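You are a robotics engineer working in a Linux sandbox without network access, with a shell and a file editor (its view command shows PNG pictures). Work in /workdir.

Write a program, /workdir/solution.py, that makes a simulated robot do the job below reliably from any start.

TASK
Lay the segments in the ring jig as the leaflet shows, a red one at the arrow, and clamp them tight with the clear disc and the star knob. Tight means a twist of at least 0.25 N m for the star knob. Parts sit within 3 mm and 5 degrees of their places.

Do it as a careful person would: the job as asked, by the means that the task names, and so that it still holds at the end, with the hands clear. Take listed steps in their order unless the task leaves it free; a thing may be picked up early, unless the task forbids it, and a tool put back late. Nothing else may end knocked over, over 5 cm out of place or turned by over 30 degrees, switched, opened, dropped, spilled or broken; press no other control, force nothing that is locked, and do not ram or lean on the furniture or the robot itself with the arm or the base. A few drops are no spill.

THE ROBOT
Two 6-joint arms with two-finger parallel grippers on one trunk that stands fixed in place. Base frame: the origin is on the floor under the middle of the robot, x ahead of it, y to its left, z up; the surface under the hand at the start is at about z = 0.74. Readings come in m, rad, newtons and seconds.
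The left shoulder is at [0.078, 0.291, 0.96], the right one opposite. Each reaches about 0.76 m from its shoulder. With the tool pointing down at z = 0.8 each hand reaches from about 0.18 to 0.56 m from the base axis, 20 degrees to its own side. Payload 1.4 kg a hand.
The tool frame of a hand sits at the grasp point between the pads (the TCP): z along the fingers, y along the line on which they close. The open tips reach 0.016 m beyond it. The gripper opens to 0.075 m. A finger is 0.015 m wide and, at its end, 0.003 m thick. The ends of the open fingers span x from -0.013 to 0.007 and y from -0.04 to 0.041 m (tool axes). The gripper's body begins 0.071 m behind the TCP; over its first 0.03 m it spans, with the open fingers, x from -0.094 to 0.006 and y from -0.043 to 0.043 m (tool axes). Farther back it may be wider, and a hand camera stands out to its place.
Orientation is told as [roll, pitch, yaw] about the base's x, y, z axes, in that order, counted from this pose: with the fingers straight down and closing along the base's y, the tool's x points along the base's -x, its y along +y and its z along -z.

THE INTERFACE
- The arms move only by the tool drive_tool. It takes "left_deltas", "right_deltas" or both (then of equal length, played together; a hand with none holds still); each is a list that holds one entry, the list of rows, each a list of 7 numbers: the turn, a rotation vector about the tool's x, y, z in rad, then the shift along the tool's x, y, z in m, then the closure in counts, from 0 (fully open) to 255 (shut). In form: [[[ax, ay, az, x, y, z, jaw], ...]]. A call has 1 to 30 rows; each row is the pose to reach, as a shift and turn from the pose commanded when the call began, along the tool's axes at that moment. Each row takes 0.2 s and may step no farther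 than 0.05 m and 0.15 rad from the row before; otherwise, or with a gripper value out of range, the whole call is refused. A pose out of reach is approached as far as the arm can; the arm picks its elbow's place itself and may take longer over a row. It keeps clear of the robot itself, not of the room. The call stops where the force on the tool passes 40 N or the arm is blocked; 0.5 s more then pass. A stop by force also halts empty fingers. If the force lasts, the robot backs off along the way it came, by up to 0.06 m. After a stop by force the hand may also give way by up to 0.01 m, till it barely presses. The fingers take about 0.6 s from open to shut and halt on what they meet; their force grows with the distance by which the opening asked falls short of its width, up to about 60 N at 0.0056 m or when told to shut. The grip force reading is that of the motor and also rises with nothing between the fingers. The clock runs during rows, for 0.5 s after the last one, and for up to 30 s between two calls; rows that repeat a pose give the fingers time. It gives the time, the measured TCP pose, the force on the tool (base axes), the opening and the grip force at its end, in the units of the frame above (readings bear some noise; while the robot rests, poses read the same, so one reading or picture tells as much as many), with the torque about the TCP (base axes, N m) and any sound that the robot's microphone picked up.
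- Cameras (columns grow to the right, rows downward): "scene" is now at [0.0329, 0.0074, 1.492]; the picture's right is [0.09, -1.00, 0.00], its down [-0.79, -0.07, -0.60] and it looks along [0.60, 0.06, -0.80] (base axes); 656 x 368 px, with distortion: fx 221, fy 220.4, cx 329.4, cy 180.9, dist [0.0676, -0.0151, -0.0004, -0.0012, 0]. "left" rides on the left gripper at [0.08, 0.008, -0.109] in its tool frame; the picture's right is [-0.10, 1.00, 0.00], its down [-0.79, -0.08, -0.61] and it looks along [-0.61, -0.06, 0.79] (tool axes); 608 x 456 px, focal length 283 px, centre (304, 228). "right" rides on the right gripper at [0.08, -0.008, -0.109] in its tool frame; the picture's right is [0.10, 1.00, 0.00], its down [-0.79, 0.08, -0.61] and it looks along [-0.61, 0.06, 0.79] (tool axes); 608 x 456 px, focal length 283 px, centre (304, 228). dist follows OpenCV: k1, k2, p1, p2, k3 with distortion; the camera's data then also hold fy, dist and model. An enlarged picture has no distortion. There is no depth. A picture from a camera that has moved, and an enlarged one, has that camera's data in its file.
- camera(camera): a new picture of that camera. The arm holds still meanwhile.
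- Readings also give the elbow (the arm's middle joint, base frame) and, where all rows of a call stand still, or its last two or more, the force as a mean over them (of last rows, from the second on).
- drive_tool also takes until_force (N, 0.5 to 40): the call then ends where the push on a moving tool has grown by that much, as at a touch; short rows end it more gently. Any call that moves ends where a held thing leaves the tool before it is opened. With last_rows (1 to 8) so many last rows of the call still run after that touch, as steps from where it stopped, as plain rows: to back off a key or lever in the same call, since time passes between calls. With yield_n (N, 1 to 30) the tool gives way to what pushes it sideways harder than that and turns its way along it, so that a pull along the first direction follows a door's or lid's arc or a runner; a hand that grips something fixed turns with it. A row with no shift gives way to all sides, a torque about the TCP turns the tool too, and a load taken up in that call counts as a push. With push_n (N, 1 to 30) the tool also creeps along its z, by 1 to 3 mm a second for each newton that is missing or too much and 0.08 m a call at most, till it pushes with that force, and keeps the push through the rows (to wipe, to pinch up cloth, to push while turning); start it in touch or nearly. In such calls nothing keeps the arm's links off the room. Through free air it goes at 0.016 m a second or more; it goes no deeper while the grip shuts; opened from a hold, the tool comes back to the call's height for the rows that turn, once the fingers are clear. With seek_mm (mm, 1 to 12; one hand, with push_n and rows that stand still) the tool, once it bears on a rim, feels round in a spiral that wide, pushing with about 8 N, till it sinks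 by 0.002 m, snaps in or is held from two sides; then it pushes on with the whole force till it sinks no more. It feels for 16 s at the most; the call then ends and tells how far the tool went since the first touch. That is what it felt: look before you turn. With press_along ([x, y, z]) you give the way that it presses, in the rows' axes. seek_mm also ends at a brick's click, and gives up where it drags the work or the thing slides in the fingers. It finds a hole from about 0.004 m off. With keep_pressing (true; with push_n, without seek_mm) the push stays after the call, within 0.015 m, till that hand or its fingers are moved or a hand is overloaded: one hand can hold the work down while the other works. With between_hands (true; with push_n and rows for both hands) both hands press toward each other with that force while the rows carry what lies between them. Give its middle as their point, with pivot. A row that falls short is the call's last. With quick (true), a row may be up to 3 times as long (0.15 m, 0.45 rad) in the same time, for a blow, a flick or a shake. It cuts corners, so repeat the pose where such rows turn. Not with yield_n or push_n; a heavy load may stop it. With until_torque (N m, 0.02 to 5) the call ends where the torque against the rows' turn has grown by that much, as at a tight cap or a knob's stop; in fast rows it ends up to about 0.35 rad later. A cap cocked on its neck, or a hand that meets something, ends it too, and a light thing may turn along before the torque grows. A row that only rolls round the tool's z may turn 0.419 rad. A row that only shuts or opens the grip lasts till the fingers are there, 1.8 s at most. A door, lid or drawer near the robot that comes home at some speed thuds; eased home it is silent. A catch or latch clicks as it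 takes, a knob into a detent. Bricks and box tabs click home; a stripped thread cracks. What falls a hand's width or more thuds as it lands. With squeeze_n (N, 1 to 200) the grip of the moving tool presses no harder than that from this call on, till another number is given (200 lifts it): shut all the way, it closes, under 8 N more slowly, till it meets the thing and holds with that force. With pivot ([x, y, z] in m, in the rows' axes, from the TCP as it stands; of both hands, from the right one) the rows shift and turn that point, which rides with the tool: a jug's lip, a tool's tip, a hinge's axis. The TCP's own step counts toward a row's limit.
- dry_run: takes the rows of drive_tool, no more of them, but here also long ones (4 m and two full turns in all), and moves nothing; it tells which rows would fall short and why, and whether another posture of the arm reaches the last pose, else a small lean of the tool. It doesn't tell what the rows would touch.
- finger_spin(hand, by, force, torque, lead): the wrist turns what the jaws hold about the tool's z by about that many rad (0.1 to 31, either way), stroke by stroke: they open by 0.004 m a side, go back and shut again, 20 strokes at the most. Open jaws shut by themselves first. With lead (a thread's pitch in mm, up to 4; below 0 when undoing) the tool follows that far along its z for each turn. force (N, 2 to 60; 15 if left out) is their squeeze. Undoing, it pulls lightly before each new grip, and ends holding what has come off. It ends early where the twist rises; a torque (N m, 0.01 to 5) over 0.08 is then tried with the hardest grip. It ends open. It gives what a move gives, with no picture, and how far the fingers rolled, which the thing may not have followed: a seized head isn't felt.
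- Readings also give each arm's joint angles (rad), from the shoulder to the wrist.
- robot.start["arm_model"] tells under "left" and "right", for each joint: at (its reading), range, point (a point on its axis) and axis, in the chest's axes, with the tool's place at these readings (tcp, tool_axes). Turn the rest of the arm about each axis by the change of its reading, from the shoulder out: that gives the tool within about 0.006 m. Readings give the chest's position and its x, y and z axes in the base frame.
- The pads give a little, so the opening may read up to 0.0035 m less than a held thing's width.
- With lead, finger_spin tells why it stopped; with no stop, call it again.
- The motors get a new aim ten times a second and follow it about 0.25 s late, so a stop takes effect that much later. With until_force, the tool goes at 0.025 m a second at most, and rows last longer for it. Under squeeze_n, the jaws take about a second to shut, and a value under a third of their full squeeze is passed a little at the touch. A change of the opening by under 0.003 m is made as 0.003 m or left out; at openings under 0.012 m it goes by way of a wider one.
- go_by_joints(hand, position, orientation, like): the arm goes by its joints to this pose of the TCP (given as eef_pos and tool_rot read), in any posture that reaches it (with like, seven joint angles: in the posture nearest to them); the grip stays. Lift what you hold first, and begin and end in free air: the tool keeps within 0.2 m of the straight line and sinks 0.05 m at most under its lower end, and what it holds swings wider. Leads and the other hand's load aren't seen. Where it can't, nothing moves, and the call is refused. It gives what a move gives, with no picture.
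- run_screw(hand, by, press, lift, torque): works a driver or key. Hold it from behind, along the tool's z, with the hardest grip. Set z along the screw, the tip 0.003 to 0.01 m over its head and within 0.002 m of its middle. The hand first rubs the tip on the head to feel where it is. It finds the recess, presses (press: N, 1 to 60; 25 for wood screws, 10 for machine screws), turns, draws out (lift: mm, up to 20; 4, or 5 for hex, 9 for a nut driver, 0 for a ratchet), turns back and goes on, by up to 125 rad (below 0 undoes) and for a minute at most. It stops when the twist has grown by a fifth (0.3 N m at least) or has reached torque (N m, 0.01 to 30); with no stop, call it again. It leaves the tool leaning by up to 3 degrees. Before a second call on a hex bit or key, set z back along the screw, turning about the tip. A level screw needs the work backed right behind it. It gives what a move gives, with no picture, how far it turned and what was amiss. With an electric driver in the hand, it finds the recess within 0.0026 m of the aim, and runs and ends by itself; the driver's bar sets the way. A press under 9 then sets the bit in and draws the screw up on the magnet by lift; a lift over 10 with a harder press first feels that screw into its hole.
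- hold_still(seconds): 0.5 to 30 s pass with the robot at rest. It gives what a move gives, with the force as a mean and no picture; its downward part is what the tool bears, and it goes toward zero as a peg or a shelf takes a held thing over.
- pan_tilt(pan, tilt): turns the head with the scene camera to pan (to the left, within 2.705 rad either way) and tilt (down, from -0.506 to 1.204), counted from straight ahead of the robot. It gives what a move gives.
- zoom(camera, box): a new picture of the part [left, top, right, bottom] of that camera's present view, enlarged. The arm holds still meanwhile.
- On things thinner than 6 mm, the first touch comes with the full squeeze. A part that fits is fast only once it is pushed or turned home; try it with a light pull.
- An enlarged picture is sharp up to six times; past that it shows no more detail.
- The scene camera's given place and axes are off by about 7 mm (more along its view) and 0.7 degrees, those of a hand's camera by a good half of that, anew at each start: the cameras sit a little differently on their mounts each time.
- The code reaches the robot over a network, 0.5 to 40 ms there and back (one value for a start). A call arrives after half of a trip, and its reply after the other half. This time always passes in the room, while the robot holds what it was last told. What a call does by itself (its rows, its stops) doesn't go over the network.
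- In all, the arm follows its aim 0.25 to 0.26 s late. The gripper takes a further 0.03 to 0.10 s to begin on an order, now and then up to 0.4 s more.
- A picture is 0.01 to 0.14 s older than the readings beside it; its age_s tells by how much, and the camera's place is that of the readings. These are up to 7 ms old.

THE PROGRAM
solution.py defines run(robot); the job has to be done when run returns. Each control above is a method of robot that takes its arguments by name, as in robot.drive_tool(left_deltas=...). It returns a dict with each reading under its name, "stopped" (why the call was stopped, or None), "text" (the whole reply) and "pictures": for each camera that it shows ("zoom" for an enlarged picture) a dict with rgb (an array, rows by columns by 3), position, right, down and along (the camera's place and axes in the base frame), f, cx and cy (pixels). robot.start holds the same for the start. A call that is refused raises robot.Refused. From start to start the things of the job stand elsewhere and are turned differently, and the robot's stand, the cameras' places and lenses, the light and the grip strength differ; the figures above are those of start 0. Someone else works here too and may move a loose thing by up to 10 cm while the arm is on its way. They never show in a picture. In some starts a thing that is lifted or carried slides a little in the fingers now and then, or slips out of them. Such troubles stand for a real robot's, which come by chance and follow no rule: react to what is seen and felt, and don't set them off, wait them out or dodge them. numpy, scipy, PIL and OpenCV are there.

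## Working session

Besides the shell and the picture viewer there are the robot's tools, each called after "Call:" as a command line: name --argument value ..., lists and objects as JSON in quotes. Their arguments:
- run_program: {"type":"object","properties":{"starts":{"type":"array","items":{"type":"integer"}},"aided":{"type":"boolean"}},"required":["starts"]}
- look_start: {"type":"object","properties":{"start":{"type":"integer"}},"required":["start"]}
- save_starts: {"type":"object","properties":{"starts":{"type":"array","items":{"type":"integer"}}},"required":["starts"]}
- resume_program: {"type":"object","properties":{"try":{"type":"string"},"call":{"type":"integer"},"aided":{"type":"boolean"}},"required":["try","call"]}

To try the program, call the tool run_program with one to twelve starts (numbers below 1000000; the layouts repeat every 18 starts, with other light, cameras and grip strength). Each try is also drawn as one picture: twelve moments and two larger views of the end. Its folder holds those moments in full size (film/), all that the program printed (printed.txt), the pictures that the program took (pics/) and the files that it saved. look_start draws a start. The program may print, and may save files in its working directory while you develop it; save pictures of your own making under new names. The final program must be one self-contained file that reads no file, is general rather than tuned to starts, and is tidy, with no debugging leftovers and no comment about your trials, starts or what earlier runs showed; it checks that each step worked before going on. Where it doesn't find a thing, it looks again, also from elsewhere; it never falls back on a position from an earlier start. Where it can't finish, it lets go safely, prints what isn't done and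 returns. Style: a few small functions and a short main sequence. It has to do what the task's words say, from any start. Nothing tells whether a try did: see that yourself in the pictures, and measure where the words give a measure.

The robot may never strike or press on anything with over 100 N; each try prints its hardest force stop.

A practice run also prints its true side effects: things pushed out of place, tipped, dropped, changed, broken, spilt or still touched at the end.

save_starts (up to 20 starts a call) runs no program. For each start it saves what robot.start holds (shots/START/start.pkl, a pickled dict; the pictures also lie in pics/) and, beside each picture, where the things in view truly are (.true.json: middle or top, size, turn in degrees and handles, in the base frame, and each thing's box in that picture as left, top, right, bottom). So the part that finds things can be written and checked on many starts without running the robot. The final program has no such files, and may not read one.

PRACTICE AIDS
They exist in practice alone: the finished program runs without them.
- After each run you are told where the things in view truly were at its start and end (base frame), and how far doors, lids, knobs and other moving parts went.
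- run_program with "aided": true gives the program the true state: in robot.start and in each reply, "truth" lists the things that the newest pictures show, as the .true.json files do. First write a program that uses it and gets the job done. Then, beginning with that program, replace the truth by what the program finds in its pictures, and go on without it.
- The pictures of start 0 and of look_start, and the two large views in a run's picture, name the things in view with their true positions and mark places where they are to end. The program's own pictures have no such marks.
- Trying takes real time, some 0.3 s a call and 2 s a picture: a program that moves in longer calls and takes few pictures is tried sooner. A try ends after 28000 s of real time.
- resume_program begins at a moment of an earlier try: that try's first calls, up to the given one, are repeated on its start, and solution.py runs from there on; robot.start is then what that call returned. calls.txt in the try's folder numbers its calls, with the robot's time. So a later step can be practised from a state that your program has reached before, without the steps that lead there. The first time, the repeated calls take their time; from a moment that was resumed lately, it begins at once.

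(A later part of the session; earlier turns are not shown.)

View /workdir/v/m.png

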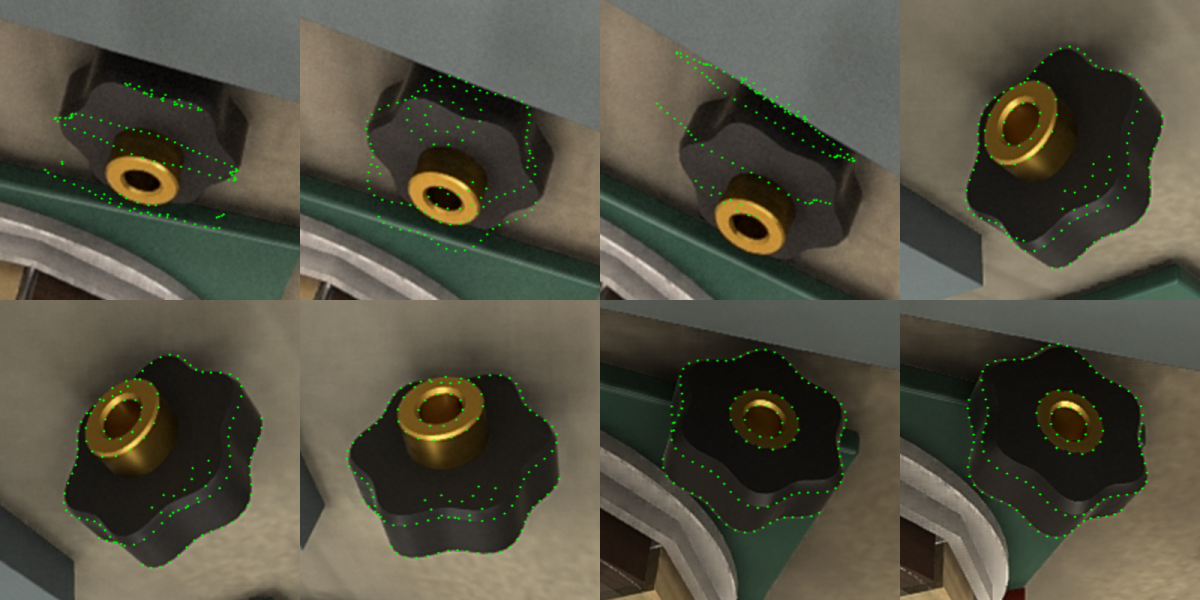

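```bash
cd /workdir && ls && wc -l src/*.py && cat mk.sh && cat src/a_geom.py src/b_shapes.py
```

```text
cal9.pkl
cal_006_start7.pkl
dev_tail.txt
devlog.txt
ed.py
exp_base.txt
exp_collect.txt
exp_knob.txt
exp_play.txt
exp_scene.txt
exp_settle.txt
exp_touch.txt
jig_g.pkl
jigfit.py
kin0.py
knobs.pkl
laid.pkl
lg.sh
lib.py
lib0.py
mk.sh
mklib.sh
mont.py
offline.py
pics
r48.pkl
runs
shots
solution.py
src
src_019
src_023
src_025
src_026
start0
state.py
summ.py
t1.py
t10.py
t11.py
t12.py
t13.py
t14.py
t15.py
t16.py
t17.py
t18.py
t19.py
t2.py
t20.py
t21.py
t22.py
t23.py
t24.py
t25.py
t26.py
t27.py
t28.py
t29.py
t3.py
t30.py
t31.py
t32.py
t33.py
t34.py
t35.py
t36.py
t37.py
t38.py
t39.py
t4.py
t40.py
t41.py
t42.py
t43.py
t44.py
t45.py
t46.py
t47.py
t48.py
t49.py
t5.py
t50.py
t51.py
t52.py
t53.py
t6.py
t7.py
t8.py
t9.py
v
  119 src/a_geom.py
  118 src/b_shapes.py
  128 src/c_view.py
  173 src/d_arm.py
  304 src/f_table.py
   51 src/g_cal.py
  170 src/h_plan.py
  226 src/i_act.py
   63 src/j_main.py
 1352 total
cd /workdir; sh mklib.sh; cat lib0.py dev_tail.txt > solution.py
for s in "$@"; do echo "$s" >> solution.py; done
python3 -c "import ast;ast.parse(open('solution.py').read())"
"""Lays the wood segments in the ring jig and clamps them with the clear disc and the star knob."""
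import collections
import contextlib
import copy
import itertools

import cv2
import numpy as np
from scipy.ndimage import binary_closing, binary_fill_holes, binary_opening
from scipy.optimize import least_squares
from scipy.spatial import ConvexHull
from scipy.spatial.transform import Rotation

# ---------------------------------------------------------------- poses

X, Y, Z = np.eye(3)
DOWN = np.diag([-1.0, 1.0, -1.0])  # tool axes with the fingers straight down
rad, norm, inv = np.radians, np.linalg.norm, np.linalg.inv


def turn(vector):
    vector = np.array(vector, float)
    return Rotation.from_rotvec(vector.reshape(-1, 3)).as_matrix().reshape(vector.shape + (3,))


def about(axis, angle):
    return turn(np.multiply.outer(angle, axis))


def rotvec(rot):
    return Rotation.from_matrix(rot.reshape(-1, 3, 3)).as_rotvec().reshape(rot.shape[:-1])


def frame(rot=np.eye(3), pos=(0, 0, 0)):
    rot, pos = np.asarray(rot), np.asarray(pos, float)
    pose = np.zeros(np.broadcast_shapes(rot.shape[:-2], pos.shape[:-1]) + (4, 4))
    pose[..., :3, :3], pose[..., :3, 3], pose[..., 3, 3] = rot, pos, 1
    return pose


def nudge(six):
    return frame(turn(six[..., :3]), six[..., 3:])


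def shifted(pose, by):
    return frame(pos=by) @ pose


def backed(tools, distance):
    """Tool poses drawn back from a grasp: as nearly upward as the pads allow."""
    closing = tools[..., :3, 1]
    return shifted(tools, distance * unit(Z - closing * closing[..., 2:]))


def apply(pose, points):
    return points @ np.swapaxes(pose[..., :3, :3], -1, -2) + pose[..., None, :3, 3]


def wrap(angle):
    return (angle + np.pi) % (2 * np.pi) - np.pi


def yaw_of(pose):
    return np.arctan2(pose[..., 1, 0], pose[..., 0, 0])


def unit(v):
    return v / np.maximum(norm(v, axis=-1, keepdims=True), 1e-12)


def swing_onto(start, end):
    """The smallest turn that takes one direction onto another."""
    axis = np.cross(start, end)
    return turn(unit(axis) * np.arctan2(norm(axis, axis=-1), (start * end).sum(-1))[..., None])


def combinations(*choices):
    return np.array(list(itertools.product(*choices)), float).T


class Linkage:
    """Closed-form kinematics in six angles: swing, shoulder, elbow, wrist pitch, wrist side, roll."""

    def __init__(self, model, chest):
        used = [0, 1, 3, 4, 5, 6]
        point, axis = np.array(model['point'])[used] + chest, unit(np.array(model['axis'])[used])
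        tool = frame(Rotation.from_matrix(np.transpose(model['tool_axes'])).as_matrix(), np.add(model['tcp'], chest))
        wrist = point[5] + axis[5] * ((point[4] - point[5]) @ axis[5])
        self.foot = np.r_[point[0, :2], point[1, 2]]
        self.jut = norm(point[1] - self.foot)
        self.links = norm(np.diff([*point[1:4], wrist], axis=0), axis=1)
        self.wrist = apply(inv(tool), wrist[None])[0]
        sense = np.sign([axis[0, 2], 1, 1, 1, axis[4] @ np.cross(axis[3], tool[:3, 2]), axis[5] @ tool[:3, 2]])
        spans = np.array(model['range'])[used] - np.array(model['at'])[used, None]
        self.low, self.high = np.sort(self.angles(tool)[:, None] + sense[:, None] * spans, axis=1).T

    def angles(self, pose):
        """The elbow-up solution; the elbow's angle is 0 where the pose is out of reach."""
        rot = pose[..., :3, :3]
        wrist = rot @ self.wrist + pose[..., :3, 3] - self.foot
        swing = np.arctan2(wrist[..., 1], wrist[..., 0])
        rot = about(Z, -swing) @ rot
        pitch = np.arctan2(rot[..., 0, 2], rot[..., 2, 2]) % (2 * np.pi)
        side = -np.arcsin(np.clip(rot[..., 1, 2], -1, 1))
        roll = np.arctan2(rot[..., 1, 0], rot[..., 1, 1])
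        upper, fore, neck = self.links
        out = np.hypot(wrist[..., 0], wrist[..., 1]) - self.jut - neck * np.sin(pitch)
        up = wrist[..., 2] - neck * np.cos(pitch)
        elbow = np.arccos(np.clip((out ** 2 + up ** 2 - upper ** 2 - fore ** 2) / (2 * upper * fore), -1, 1))
        shoulder = np.arctan2(out, up) - np.arctan2(fore * np.sin(elbow), upper + fore * np.cos(elbow))
        return np.stack([swing, shoulder, elbow, pitch - shoulder - elbow, side, roll], -1)

    def pose(self, angles):
        pitches = np.cumsum(angles[..., 1:4], -1)
        swing = about(Z, angles[..., 0])
        wrist = np.multiply.outer(self.jut + np.sin(pitches) @ self.links, X) \
            + np.multiply.outer(np.cos(pitches) @ self.links, Z)
        rot = swing @ about(Y, pitches[..., 2]) @ about(X, angles[..., 4]) @ about(Z, angles[..., 5])
        return frame(rot, self.foot + (swing @ wrist[..., None])[..., 0] - rot @ self.wrist)


# ---------------------------------------------------------------- the things' shapes

TABLE = 0.74
STAND, WALL = 0.17, 0.63  # how far the robot's stand juts out, and how far it is safe to go left of the jig
BOARD = 0.018  # thickness of the two boards
BASE, FLOOR, RIM, STUD_TOP = 0.01, 0.0164, 0.024, 0.071  # heights on the jig
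PATTERN = ['red', 'pale', 'dark', 'pale'] * 3  # the pockets, from the arrow on
LAYING_ORDER = ['red', 'dark', 'pale']


class Shape:
    """Sample points on a body's edges, with the stretch of edge each stands for and the normals of its two faces.
    Along a bright edge, the first face is known to be brighter than what lies beyond."""

    def __init__(self, edges=(), corners=None, faces=None, bright=()):
        self.parts = [np.concatenate(part) for part in zip(*bright, *edges)]
        self.points, self.along, self.face_a, self.face_b = self.parts
        self.bright = np.arange(len(self.points)) < sum(len(each[0]) for each in bright)
        self.corners, self.faces = corners, faces


def edge(start, end, face_a, face_b, count, inset=0.1):
    steps = np.linspace(inset, 1 - inset, count) if count > 1 else np.array([0.5])
    return [start + np.outer(steps, end - start)] + [np.tile(v, (count, 1)) for v in ((end - start) / count, face_a, face_b)]


def ring(radius, height, count, phase=0.0):
    angles = phase + np.arange(count) * 2 * np.pi / count
    return np.c_[radius * np.cos(angles), radius * np.sin(angles), np.full(count, height)]


def loop(corners, face, count, inset=0.1):
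    """The edges round a level face; the face lies to the left of the way from corner to corner."""
    return [edge(a, b, face, unit(np.cross(b - a, Z)), count, inset) for a, b in zip(corners, np.roll(corners, -1, 0))]


def circle(radius, height, count, face=Z):
    return loop(ring(radius / np.cos(np.pi / count), height, count), face, 1)


def barrel(radius, bottom, top):
    return np.r_[ring(radius, top, 12), ring(radius, bottom, 12)]


def segment_shape():
    """A wedge with its width along x, its wide side toward +y, and its thickness along z."""
    top = np.array([[0.01875, 0.015, 0.01], [-0.01875, 0.015, 0.01], [-0.0107, -0.015, 0.01], [0.0107, -0.015, 0.01]])
    bottom = top * [1, 1, -1]
    sides = unit(np.cross(np.roll(top, -1, 0) - top, Z))
    uprights = [edge(bottom[i], top[i], sides[i], sides[i - 1], 5, 0.15) for i in range(4)]
    return Shape(loop(top, Z, 7) + loop(bottom, -Z, 7) + uprights, np.r_[top, bottom], np.r_[[Z, -Z], sides])


def jig_shape():
    """The bright tops of the walls and of the plate; the arrow lies on +x."""
    edges = circle(0.0919, FLOOR, 48)
    for apothem, way in ((0.042, -1), (0.046, 1), (0.080, -1), (0.084, 1)):
        edges += loop(ring(apothem / np.cos(rad(15)), RIM, 12, rad(15))[::way], Z, 4, 0.15)
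    for spoke in ring(1.0, 0, 12, rad(15)):
        for way in (1, -1):
            side = np.cross(spoke, Z) * way
            start, end = (r * spoke + 0.0005 * side + RIM * Z for r in (0.048, 0.082)[::way])
            edges.append(edge(start, end, Z, side, 3, 0.2))
    return Shape(bright=edges)


def disc_shape():
    """The black hub with its bore, and the rim of the clear plate."""
    hub = circle(0.02, 0.011, 32) + circle(0.02, -0.0043, 32, -Z) + circle(0.0048, 0.0102, 10)
    return Shape(hub + circle(0.078, -0.0043, 160)[::8], barrel(0.02, -0.011, 0.011), np.array([-Z]))


def knob_shape():
    """The six lobes, and the brass insert that stands out below them."""
    lobes = ring(1.0, 0, 60) * (0.0202 + 0.0019 * np.cos(np.arange(60) * np.pi / 5))[:, None]
    edges = loop(lobes + 0.0093 * Z, Z, 1) + loop(lobes - 0.001 * Z, -Z, 1) + circle(0.0044, 0.0107, 10)
    below = circle(0.008, -0.0115, 16, -Z) + circle(0.0044, -0.011, 10, -Z)
    edges += [[points, along, face, unit(side - 1.2 * Z)] for points, along, face, side in below]
    corners = np.r_[barrel(0.022, -0.001, 0.0115), ring(0.008, -0.0115, 12)]
    return Shape(edges, corners, np.r_[[-Z, Z], ring(1.0, 0, 6, rad(30))], bright=circle(0.008, 0.0115, 16))


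SEGMENT, JIG, DISC, KNOB = segment_shape(), jig_shape(), disc_shape(), knob_shape()
SHAPES = {'red': SEGMENT, 'dark': SEGMENT, 'pale': SEGMENT, 'disc': DISC, 'knob': KNOB}
PLATE = barrel(0.081, -0.011, -0.0043)  # the disc's clear part
SEATED = {'disc': FLOOR + 0.031, 'knob': FLOOR + 0.0535}  # how high their middles end on the stud
SEGMENT_TOP = Shape(loop(SEGMENT.corners[:4], Z, 9))
POCKETS = frame(about(Z, rad(30) * np.arange(12) - np.pi / 2), ring(0.063, FLOOR + 0.01, 12))

# Slices through a finger, tip first: z, the span in x and the thickness.
FINGER = np.array([[0.016, -0.005, 0.007, 0.003], [-0.010, -0.031, 0.007, 0.008], [-0.030, -0.053, 0.007, 0.018],
                   [-0.049, -0.094, 0.007, 0.027], [-0.070, -0.094, 0.007, 0.027]])


def finger_corners(opening, side):
    return np.array([[[x, side * (opening / 2 + y), z] for x in (x0, x1) for y in (0, thick)]
                     for z, x0, x1, thick in FINGER])


def gripper_shape():
    """Points all over the shut fingers, the gripper's body, the wrist and the camera, and how each moves on opening."""
    z = np.r_[np.arange(0.016, -0.015, -0.002), np.arange(-0.016, -0.071, -0.009)]
    x0, x1, thick = (np.interp(-z, -FINGER[:, 0], FINGER[:, i]) for i in (1, 2, 3))
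    finger = np.concatenate([np.c_[x0 + share * (x1 - x0), out * thick, z] for share, out in combinations(np.linspace(0, 1, 4), (0, 1)).T])
    body = combinations(np.linspace(-0.094, 0.007, 7), np.linspace(-0.055, 0.055, 7), [-0.071]).T
    wrist = combinations((-0.094, -0.044, 0.007), (-0.055, 0, 0.055), (-0.11, -0.16, -0.21, -0.26)).T
    camera = combinations((0.06, 0.085, 0.112), (-0.032, 0, 0.032), (-0.092, -0.14)).T
    parts = finger, finger * [1, -1, 1], np.r_[body, wrist, camera]
    return np.concatenate(parts), np.outer(np.repeat([0.5, -0.5, 0], [len(part) for part in parts]), Y)


GRIPPER, JAW_TRAVEL = gripper_shape()


def gripper_points(opening):
    return GRIPPER + np.multiply.outer(opening, JAW_TRAVEL)
```

```bash
cd /workdir && cat src/c_view.py src/d_arm.py
```

```text
# ---------------------------------------------------------------- pictures and edge fitting

CHANNELS = np.array([[1 / 3, 1 / 3, 1 / 3], [1, -1, 0], [0, 1, -1]])
FREE = np.array([1, 1, 1, 0.1, 0.1, 0.1])  # how far a fit may stray: three turns, three shifts
LEVEL = np.array([1, 1, 1, 0.1, 0.1, 0.0001])
RESTING = np.array([0.0005, 0.0005, 1, 0.1, 0.1, 0.0001])
ON_STUD = np.array([0.0005, 0.0005, 1, 0.0002, 0.0002, 0.1])


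def camera_pose(picture):
    axes = np.c_[picture['right'], picture['down'], picture['along']]
    return frame(Rotation.from_matrix(axes).as_matrix(), picture['position'])


def sample(image, pixels):
    grid = pixels.reshape(-1, 2).astype(np.float32)
    padded = np.resize(grid, (len(grid) // 512 + 1, 512, 2))
    values = cv2.remap(image, padded, None, cv2.INTER_LINEAR, borderMode=cv2.BORDER_REPLICATE)
    return values.reshape((-1,) + image.shape[2:])[:len(grid)].reshape(pixels.shape[:-1] + image.shape[2:])


class View:
    """A picture with the pose of its camera. light holds brightness, redness and yellowness, tone their logarithms."""

    def __init__(self, picture, pose):
        self.rgb, self.f, self.pose = picture['rgb'], picture['f'], pose
        self.middle = np.array([picture['cx'], picture['cy']]) - 0.5
        smooth = cv2.GaussianBlur(self.rgb.astype(np.float32), (0, 0), 0.8) + 12
        self.light, self.tone = cv2.transform(smooth, CHANNELS), cv2.transform(np.log(smooth), CHANNELS)
        self.hidden = np.ones(self.rgb.shape[:2], np.uint8)
        self.hidden[3:-3, 3:-3] = 0

    def seen_from(self, pose):
        """The same picture, with its camera's pose given in another frame."""
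        view = copy.copy(self)
        view.pose = pose
        return view

    def pixels(self, points):
        local = (points - self.pose[:3, 3]) @ self.pose[:3, :3]
        return local[..., :2] / np.maximum(local[..., 2:], 1e-3) * self.f + self.middle

    def ground(self, pixels, height):
        """Where the rays through these pixels meet the level plane at that height."""
        flat = (np.asarray(pixels, float) - self.middle) / self.f
        rays = flat @ self.pose[:3, :2].T + self.pose[:3, 2]
        return self.pose[:3, 3] + rays * (height - self.pose[2, 3]) / rays[..., 2:]

    def box(self, point, span):
        """The part of the picture that is span metres wide round a point, kept inside the picture."""
        size = np.array(self.rgb.shape[1::-1])
        half = size / 2 * min(self.f * span / ((point - self.pose[:3, 3]) @ self.pose[:3, 2]) / size[0], 1)
        middle = np.clip(self.pixels(point), half, size - half)
        return np.r_[middle - half, middle + half].round().astype(int).tolist()

    def outline(self, points, grow=0):
        """The mask of the convex hull of these points."""
        mask = np.zeros_like(self.hidden)
        hull = cv2.convexHull(np.clip(self.pixels(points.reshape(-1, 3)) * 8, -1e5, 1e5).astype(np.int32))
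        cv2.fillConvexPoly(mask, hull, 1, shift=3)
        return cv2.dilate(mask, np.ones((2 * grow + 1,) * 2, np.uint8))

    def hide(self, points):
        self.hidden |= self.outline(points, 2)


def find_edges(view, shape, poses, reach):
    """For each pose and sample point: the way across the edge, the offset to the nearest strong edge in the
    picture, that edge's strength, and how many pixels of the point's own edge are in sight."""
    points = apply(poses, shape.points)
    spin = np.swapaxes(poses[:, :3, :3], 1, 2)
    pixels = view.pixels(points)
    stretch = view.pixels(points + shape.along @ spin) - pixels
    across = unit(np.stack([-stretch[..., 1], stretch[..., 0]], -1))
    steps = np.linspace(-reach, reach, 2 * max(4, int(reach)) + 1)
    lines = pixels[:, :, None] + steps[:, None] * across[:, :, None]
    inside, outside = (sample(view.light, lines + way * across[:, :, None]) for way in (-0.7, 0.7))
    change = (inside - outside) / inside[..., :1].mean(2, keepdims=True)
    contrast = np.where(shape.bright[:, None], np.maximum(change[..., 0], 0), np.sqrt(change ** 2 @ np.float32([1, 3, 3])))
    peaks = (contrast[..., 1:-1] >= contrast[..., :-2]) & (contrast[..., 1:-1] > contrast[..., 2:])
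    merit = peaks * np.sqrt(contrast[..., 1:-1]) * np.exp(-(steps[1:-1] / reach) ** 2)
    best = merit.argmax(-1)
    before, peak, after = (np.take_along_axis(contrast, best[..., None] + i, -1)[..., 0] for i in range(3))
    between = np.clip(0.5 * (before - after) / np.minimum(before - 2 * peak + after, -1e-6), -0.5, 0.5)
    to_camera = unit(view.pose[:3, 3] - points)
    facing = np.maximum((shape.face_a @ spin * to_camera).sum(-1), (shape.face_b @ spin * to_camera).sum(-1))
    seen = np.clip(facing / 0.15, 0, 1) * (sample(view.hidden, pixels) == 0) * norm(stretch, axis=-1)
    strength = (merit.max(-1) > 0) * peak / (peak + 0.05)
    return points, across, steps[best + 1] + between * (steps[1] - steps[0]), strength, seen


def fit(view, shape, guesses, reaches, leeway=FREE):
    """Pulls each guess onto the picture's edges. Gives the poses and the share of their edges that were found."""
    guesses = guesses.reshape(-1, 4, 4)
    poses = guesses.copy()
    for reach in reaches:
        points, across, offset, strength, seen = find_edges(view, shape, poses, reach)
        local = (points - view.pose[:3, 3]) @ view.pose[:3, :3]
        depth = np.maximum(local[..., 2:], 1e-3)
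        slope = np.concatenate([across, -(across * local[..., :2]).sum(-1, keepdims=True) / depth], -1)
        slope = slope * view.f / depth @ view.pose[:3, :3].T
        rows = np.concatenate([np.cross(points - poses[:, None, :3, 3], slope), slope], -1)
        strayed = np.c_[rotvec(poses[:, :3, :3] @ np.swapaxes(guesses[:, :3, :3], 1, 2)), (poses - guesses)[:, :3, 3]]
        step, scatter, trust = np.zeros((len(poses), 6)), reach / 4, strength ** 2 * np.minimum(seen / 5, 1)
        for _ in range(3):
            miss = offset - (rows @ step[..., None])[..., 0]
            weighted = np.swapaxes(rows, 1, 2) * (trust / (scatter ** 2 + miss ** 2))[:, None]
            step = np.linalg.solve(weighted @ rows + np.diag(leeway ** -2.0),
                                   weighted @ offset[..., None] - (strayed / leeway ** 2)[..., None])[..., 0]
        poses = frame(turn(step[:, :3]) @ poses[:, :3, :3], poses[:, :3, 3] + step[:, 3:])
    _, _, offset, strength, seen = find_edges(view, shape, poses, 2.5)
    least = norm(shape.along, axis=1).sum() / 8 * view.f / norm(poses[:, :3, 3] - view.pose[:3, 3], axis=1)
    return poses, (seen * strength * np.exp(-(offset / 1.2) ** 2)).sum(1) / np.maximum(seen.sum(1), least)


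def best_fit(view, shape, guesses, reach, leeway=FREE):
    """A rough fit from every guess, then a fine one from the most promising."""
    poses, scores = fit(view, shape, guesses, [reach, reach, reach * 0.7, reach * 0.5], leeway)
    poses, scores = fit(view, shape, poses[np.argsort(-scores)[:5 + len(poses) // 20]], [4, 3, 2.5, 2], leeway)
    return poses[scores.argmax()], scores.max()


def around(pose, xs, ys, yaws=(0,)):
    """That pose shifted and turned on the table by all these amounts."""
    x, y, yaw = combinations(xs, ys, yaws)
    return frame(about(Z, yaw) @ pose[:3, :3], pose[:3, 3] + np.c_[x, y, 0 * x])


# ---------------------------------------------------------------- the arms

OPEN = 0.075
FRICTION = np.array([0.004, 0.016, 0.013, 0.011, 0.008, 0.009])  # how far each joint trails its aim, rad
SWING_PLAY = 0.003  # the first joint's link trails its motor by this much
REST = {'left': np.array([0, -0.45, 1.55, 1.5, 0, 0]), 'right': np.array([-1.0, -0.45, 1.55, 1.5, 0, 0])}
LOG = []  # DEV


class Trouble(Exception):
    """A step that didn't work out; the job looks again and goes on."""


class Arm:
    """One arm. Its poses are true ones: the readings, corrected by what its camera has seen of the jig."""

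    def __init__(self, robot, side):
        self.robot, self.side, self.swing, self.held = robot, side, 0.0, None
        self.link = Linkage(robot.start['arm_model'][side], robot.start['chest position'])
        self.low, self.high = np.maximum(self.link.low + 0.02, [-9, -9, 0.2, -9, -9, -9]), self.link.high - 0.02
        self.note(robot.start)
        self.aim, self.aim_known, self.opening, self.lag = self.motors, False, OPEN, np.array([-FRICTION, FRICTION])
        self.picture = robot.start['pictures'][side]
        self.base, self.offsets = np.eye(4), np.zeros(6)
        self.other_hand = self.link.pose(REST['left' if side == 'right' else 'right'])[:2, 3] - 2 * self.link.foot[1] * Y[:2]
        self.mount = self.told_mount = inv(self.link.pose(self.motors)) @ camera_pose(self.picture)

    def note(self, reply):
        rot = Rotation.from_euler('xyz', reply[self.side + '_tool_rot']).as_matrix() @ DOWN
        self.motors = self.link.angles(frame(rot, reply[self.side + '_eef_pos']))
        self.swing = np.clip(self.swing, self.motors[0] - SWING_PLAY, self.motors[0] + SWING_PLAY)
        self.angles, self.width = np.r_[self.swing, self.motors[1:]], reply[self.side + '_grip_width']
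        self.twist = reply[self.side + '_wrist_torque'][2]
        hitch = reply.get('stopped') or next((key for key in reply if 'out of reach' in key), None)
        if hitch:
            self.aim, self.aim_known = self.motors, False
        if self.held and (self.width < 0.012 or 'left the tool' in str(hitch)):
            self.held, hitch = None, 'the part slipped out of its fingers'
        if hitch:
            raise Trouble(f'the {self.side} arm stopped: {hitch}')

    @property
    def pose(self):
        return self.pose_at(self.angles)

    def pose_at(self, angles):
        return self.base @ self.link.pose(angles + self.offsets)

    def angles_for(self, pose):
        return self.link.angles(inv(self.base) @ pose) - self.offsets

    def leeway(self, pose):
        """How far the arm stays from its joints' ends, from straight or folded, from the stand and from the other hand.
        It counts in rad; below 0 is out of reach."""
        angles, wrist = self.angles_for(pose), pose[..., :2, :3] @ self.link.wrist + pose[..., :2, 3]
        ends = np.minimum(angles - self.link.low, self.link.high - angles).min(-1) - 0.06
        elbow = np.minimum(angles[..., 2] + min(self.offsets[2], 0) - 0.3, 2.2 - angles[..., 2])
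        room = np.minimum(6 * (wrist[..., 0] - STAND - 0.08), 4 * (norm(wrist - self.other_hand, axis=-1) - 0.21))
        return np.min([ends, elbow, room, 1.15 - abs(angles[..., 0])], 0)

    def drive(self, path, **options):
        """Plays a list of joint aims as rows."""
        for first in range(0, len(path), 30):
            part = np.array(path[first:first + 30])
            steps = inv(self.link.pose(self.aim)) @ self.link.pose(part)
            jaw = np.full(len(part), round(255 * (1 - np.clip(self.opening / OPEN, 0, 1))))
            rows = np.c_[rotvec(steps[:, :3, :3]), steps[:, :3, 3], jaw].tolist()
            reply = self.robot.drive_tool(**{self.side + '_deltas': [rows]}, **options)
            self.aim = part[-1]
            self.note(reply)

    def rows_to(self, start, end, pace):
        poses = self.link.pose(np.linspace(start, end, 21))
        shift = norm(np.diff(poses[:, :3, 3], axis=0), axis=1).max()
        spin = norm(rotvec(np.swapaxes(poses[:-1, :3, :3], 1, 2) @ poses[1:, :3, :3]), axis=1).max()
        return list(np.linspace(start, end, int(20 * max(shift / pace, spin / 0.14)) + 2)[1:])

    def go(self, waypoints, pace=0.04, free=True):
        """Goes through these joint angles at pace metres a row, aiming ahead by what friction will take off.
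        How much that is, each joint learns from where it comes to rest in free air."""
        path, passed, ahead, run = [self.aim], self.angles, self.aim - self.angles, np.zeros(6)
        for angles in waypoints:
            step = angles - passed
            moving = np.minimum(abs(step) / 0.003, 1)
            ahead = ahead + moving * (np.where(step > 0, self.lag[1], self.lag[0]) - ahead)
            path += self.rows_to(path[-1], np.clip(angles + ahead, self.low, self.high), pace)
            passed, run = angles, np.where((moving == 1) & (step * run < 0), step, run + step)
        self.drive(path[1:])
        if abs(run[0]) > 2 * SWING_PLAY:
            self.angles[0] = self.swing = self.motors[0] - np.copysign(SWING_PLAY, run[0])
        learning = 0.4 * (free and self.aim_known) * np.array([run < -0.008, run > 0.008])
        self.lag += learning * np.clip(self.aim - self.angles - self.lag, -0.01, 0.01)

    def line(self, pose, pace=0.015, free=True):
        """Goes straight to that pose."""
        start, shares = self.pose, np.linspace(0, 1, 5)[1:, None]
        path = frame(turn(shares * rotvec(pose[:3, :3] @ start[:3, :3].T)) @ start[:3, :3], start[:3, 3] + shares * (pose - start)[:3, 3])
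        self.go(self.angles_for(path if norm((pose - start)[:3, 3]) > 0.03 else path[-1:]), pace, free)
        LOG.append(('line', self.side, start, pose, self.pose, self.angles_for(pose), self.angles, self.aim))  # DEV

    def settle(self, pose, tolerance, back=0.015, tries=4):
        """Comes down on that pose with all joints sliding, over again till it rests near enough to it."""
        goal, above = self.angles_for(np.array([pose, backed(pose, back)]))
        run_up = above - np.where(abs(goal - above) < 0.015, np.copysign(0.012, goal - above), 0)
        for _ in range(tries):
            start = self.pose  # DEV
            self.go([run_up, above, goal], 0.006)
            LOG.append(('settle', self.side, start, pose, self.pose, goal, self.angles, self.aim))  # DEV
            if norm((self.pose - pose)[:3, 3] * [1, 1, 0.5]) < tolerance:
                return

    def lifted(self, angles, level):
        """These joint angles with the arm raised at the shoulder till the tool is at that level."""
        raised = np.clip(angles + np.outer(np.arange(0, 1, 0.01), [0, -1, 0, 1, 0, 0]), self.low, self.high)
        return raised[abs(self.pose_at(raised)[:, 2, 3] - level).argmin()]

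    def travel(self, pose, heights):
        """Goes up, across clear of everything, and down to that pose."""
        goal = self.angles_for(pose)
        for level in (0.87, 0.9, 0.94, 0.98):
            ends = [self.lifted(self.angles, level), self.lifted(goal, level)]
            across = self.pose_at(np.linspace(*ends, 40))
            if apply(across, gripper_points(OPEN))[..., 2].min() > TABLE + STUD_TOP + 0.035 and heights.clearance(across, OPEN).min() > 0:
                break
        else:
            ends.insert(1, np.r_[(ends[0][0] + goal[0]) / 2, REST[self.side][1:]])
        self.go(ends)
        self.go([goal], 0.025)

    def grip(self, opening, squeeze=200):
        self.opening = opening
        self.drive([self.aim], squeeze_n=squeeze)

    def park(self):
        """Goes to the rest pose, which also tells again where the arm's aim is."""
        self.go([REST[self.side]])
        pose = self.link.pose(REST[self.side])
        angles = Rotation.from_matrix(pose[:3, :3] @ DOWN).as_euler('xyz')
        self.note(self.robot.go_by_joints(hand=self.side, position=pose[:3, 3].tolist(), orientation=angles.tolist()))
        self.aim, self.aim_known = REST[self.side], True

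    def look(self, point=None, span=None):
        """A view of the hand's camera, whole or span metres wide round a point."""
        self.note(self.robot.hold_still(seconds=0.5))
        camera = self.pose @ self.mount
        if point is None:
            return View(self.robot.camera(camera=self.side)['pictures'][self.side], camera)
        return View(self.robot.zoom(camera=self.side, box=View(self.picture, camera).box(point, span))['pictures']['zoom'], camera)

    def masked(self, view):
        """Marks the gripper as hidden in a view of its camera."""
        for side, level in itertools.product((-1, 1), range(len(FINGER) - 1)):
            view.hide(apply(self.pose, finger_corners(self.width, side)[level:level + 2].reshape(-1, 3)))
        view.hide(apply(self.pose, combinations((-0.094, 0.007), (-0.06, 0.06), (-0.055, -0.12)).T))
        return view

    def calibrate(self, sightings, tips=None):
        """Fits the arm's base, joint offsets and camera mount to camera poses seen and to the open fingertips."""
        angles, cameras = map(np.array, zip(*sightings))
        scale = np.r_[[0.01] * 3, [0.006] * 3, [0.05] * 6, [0.006] * 3, [0.004] * 3]

        def misses(x):
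            self.base, self.offsets, self.mount = nudge(x[:6]), x[6:12], self.told_mount @ nudge(x[12:])
            tools = inv(cameras @ inv(self.mount)) @ self.pose_at(angles)
            parts = [x / scale, rotvec(tools[:, :3, :3]) / 0.004, tools[:, :3, 3] / 0.0007]
            if tips is not None:
                local = apply(inv(self.mount), np.array([[0.007, -0.0387, 0.0135], [0.007, 0.0387, 0.0135]]))
                parts.append((local[:, :2] / local[:, 2:] - tips) / 0.001)
            return np.concatenate([part.ravel() for part in parts])

        return misses(least_squares(misses, np.zeros(18), x_scale=scale, loss='soft_l1', f_scale=2).x)[18:]
```

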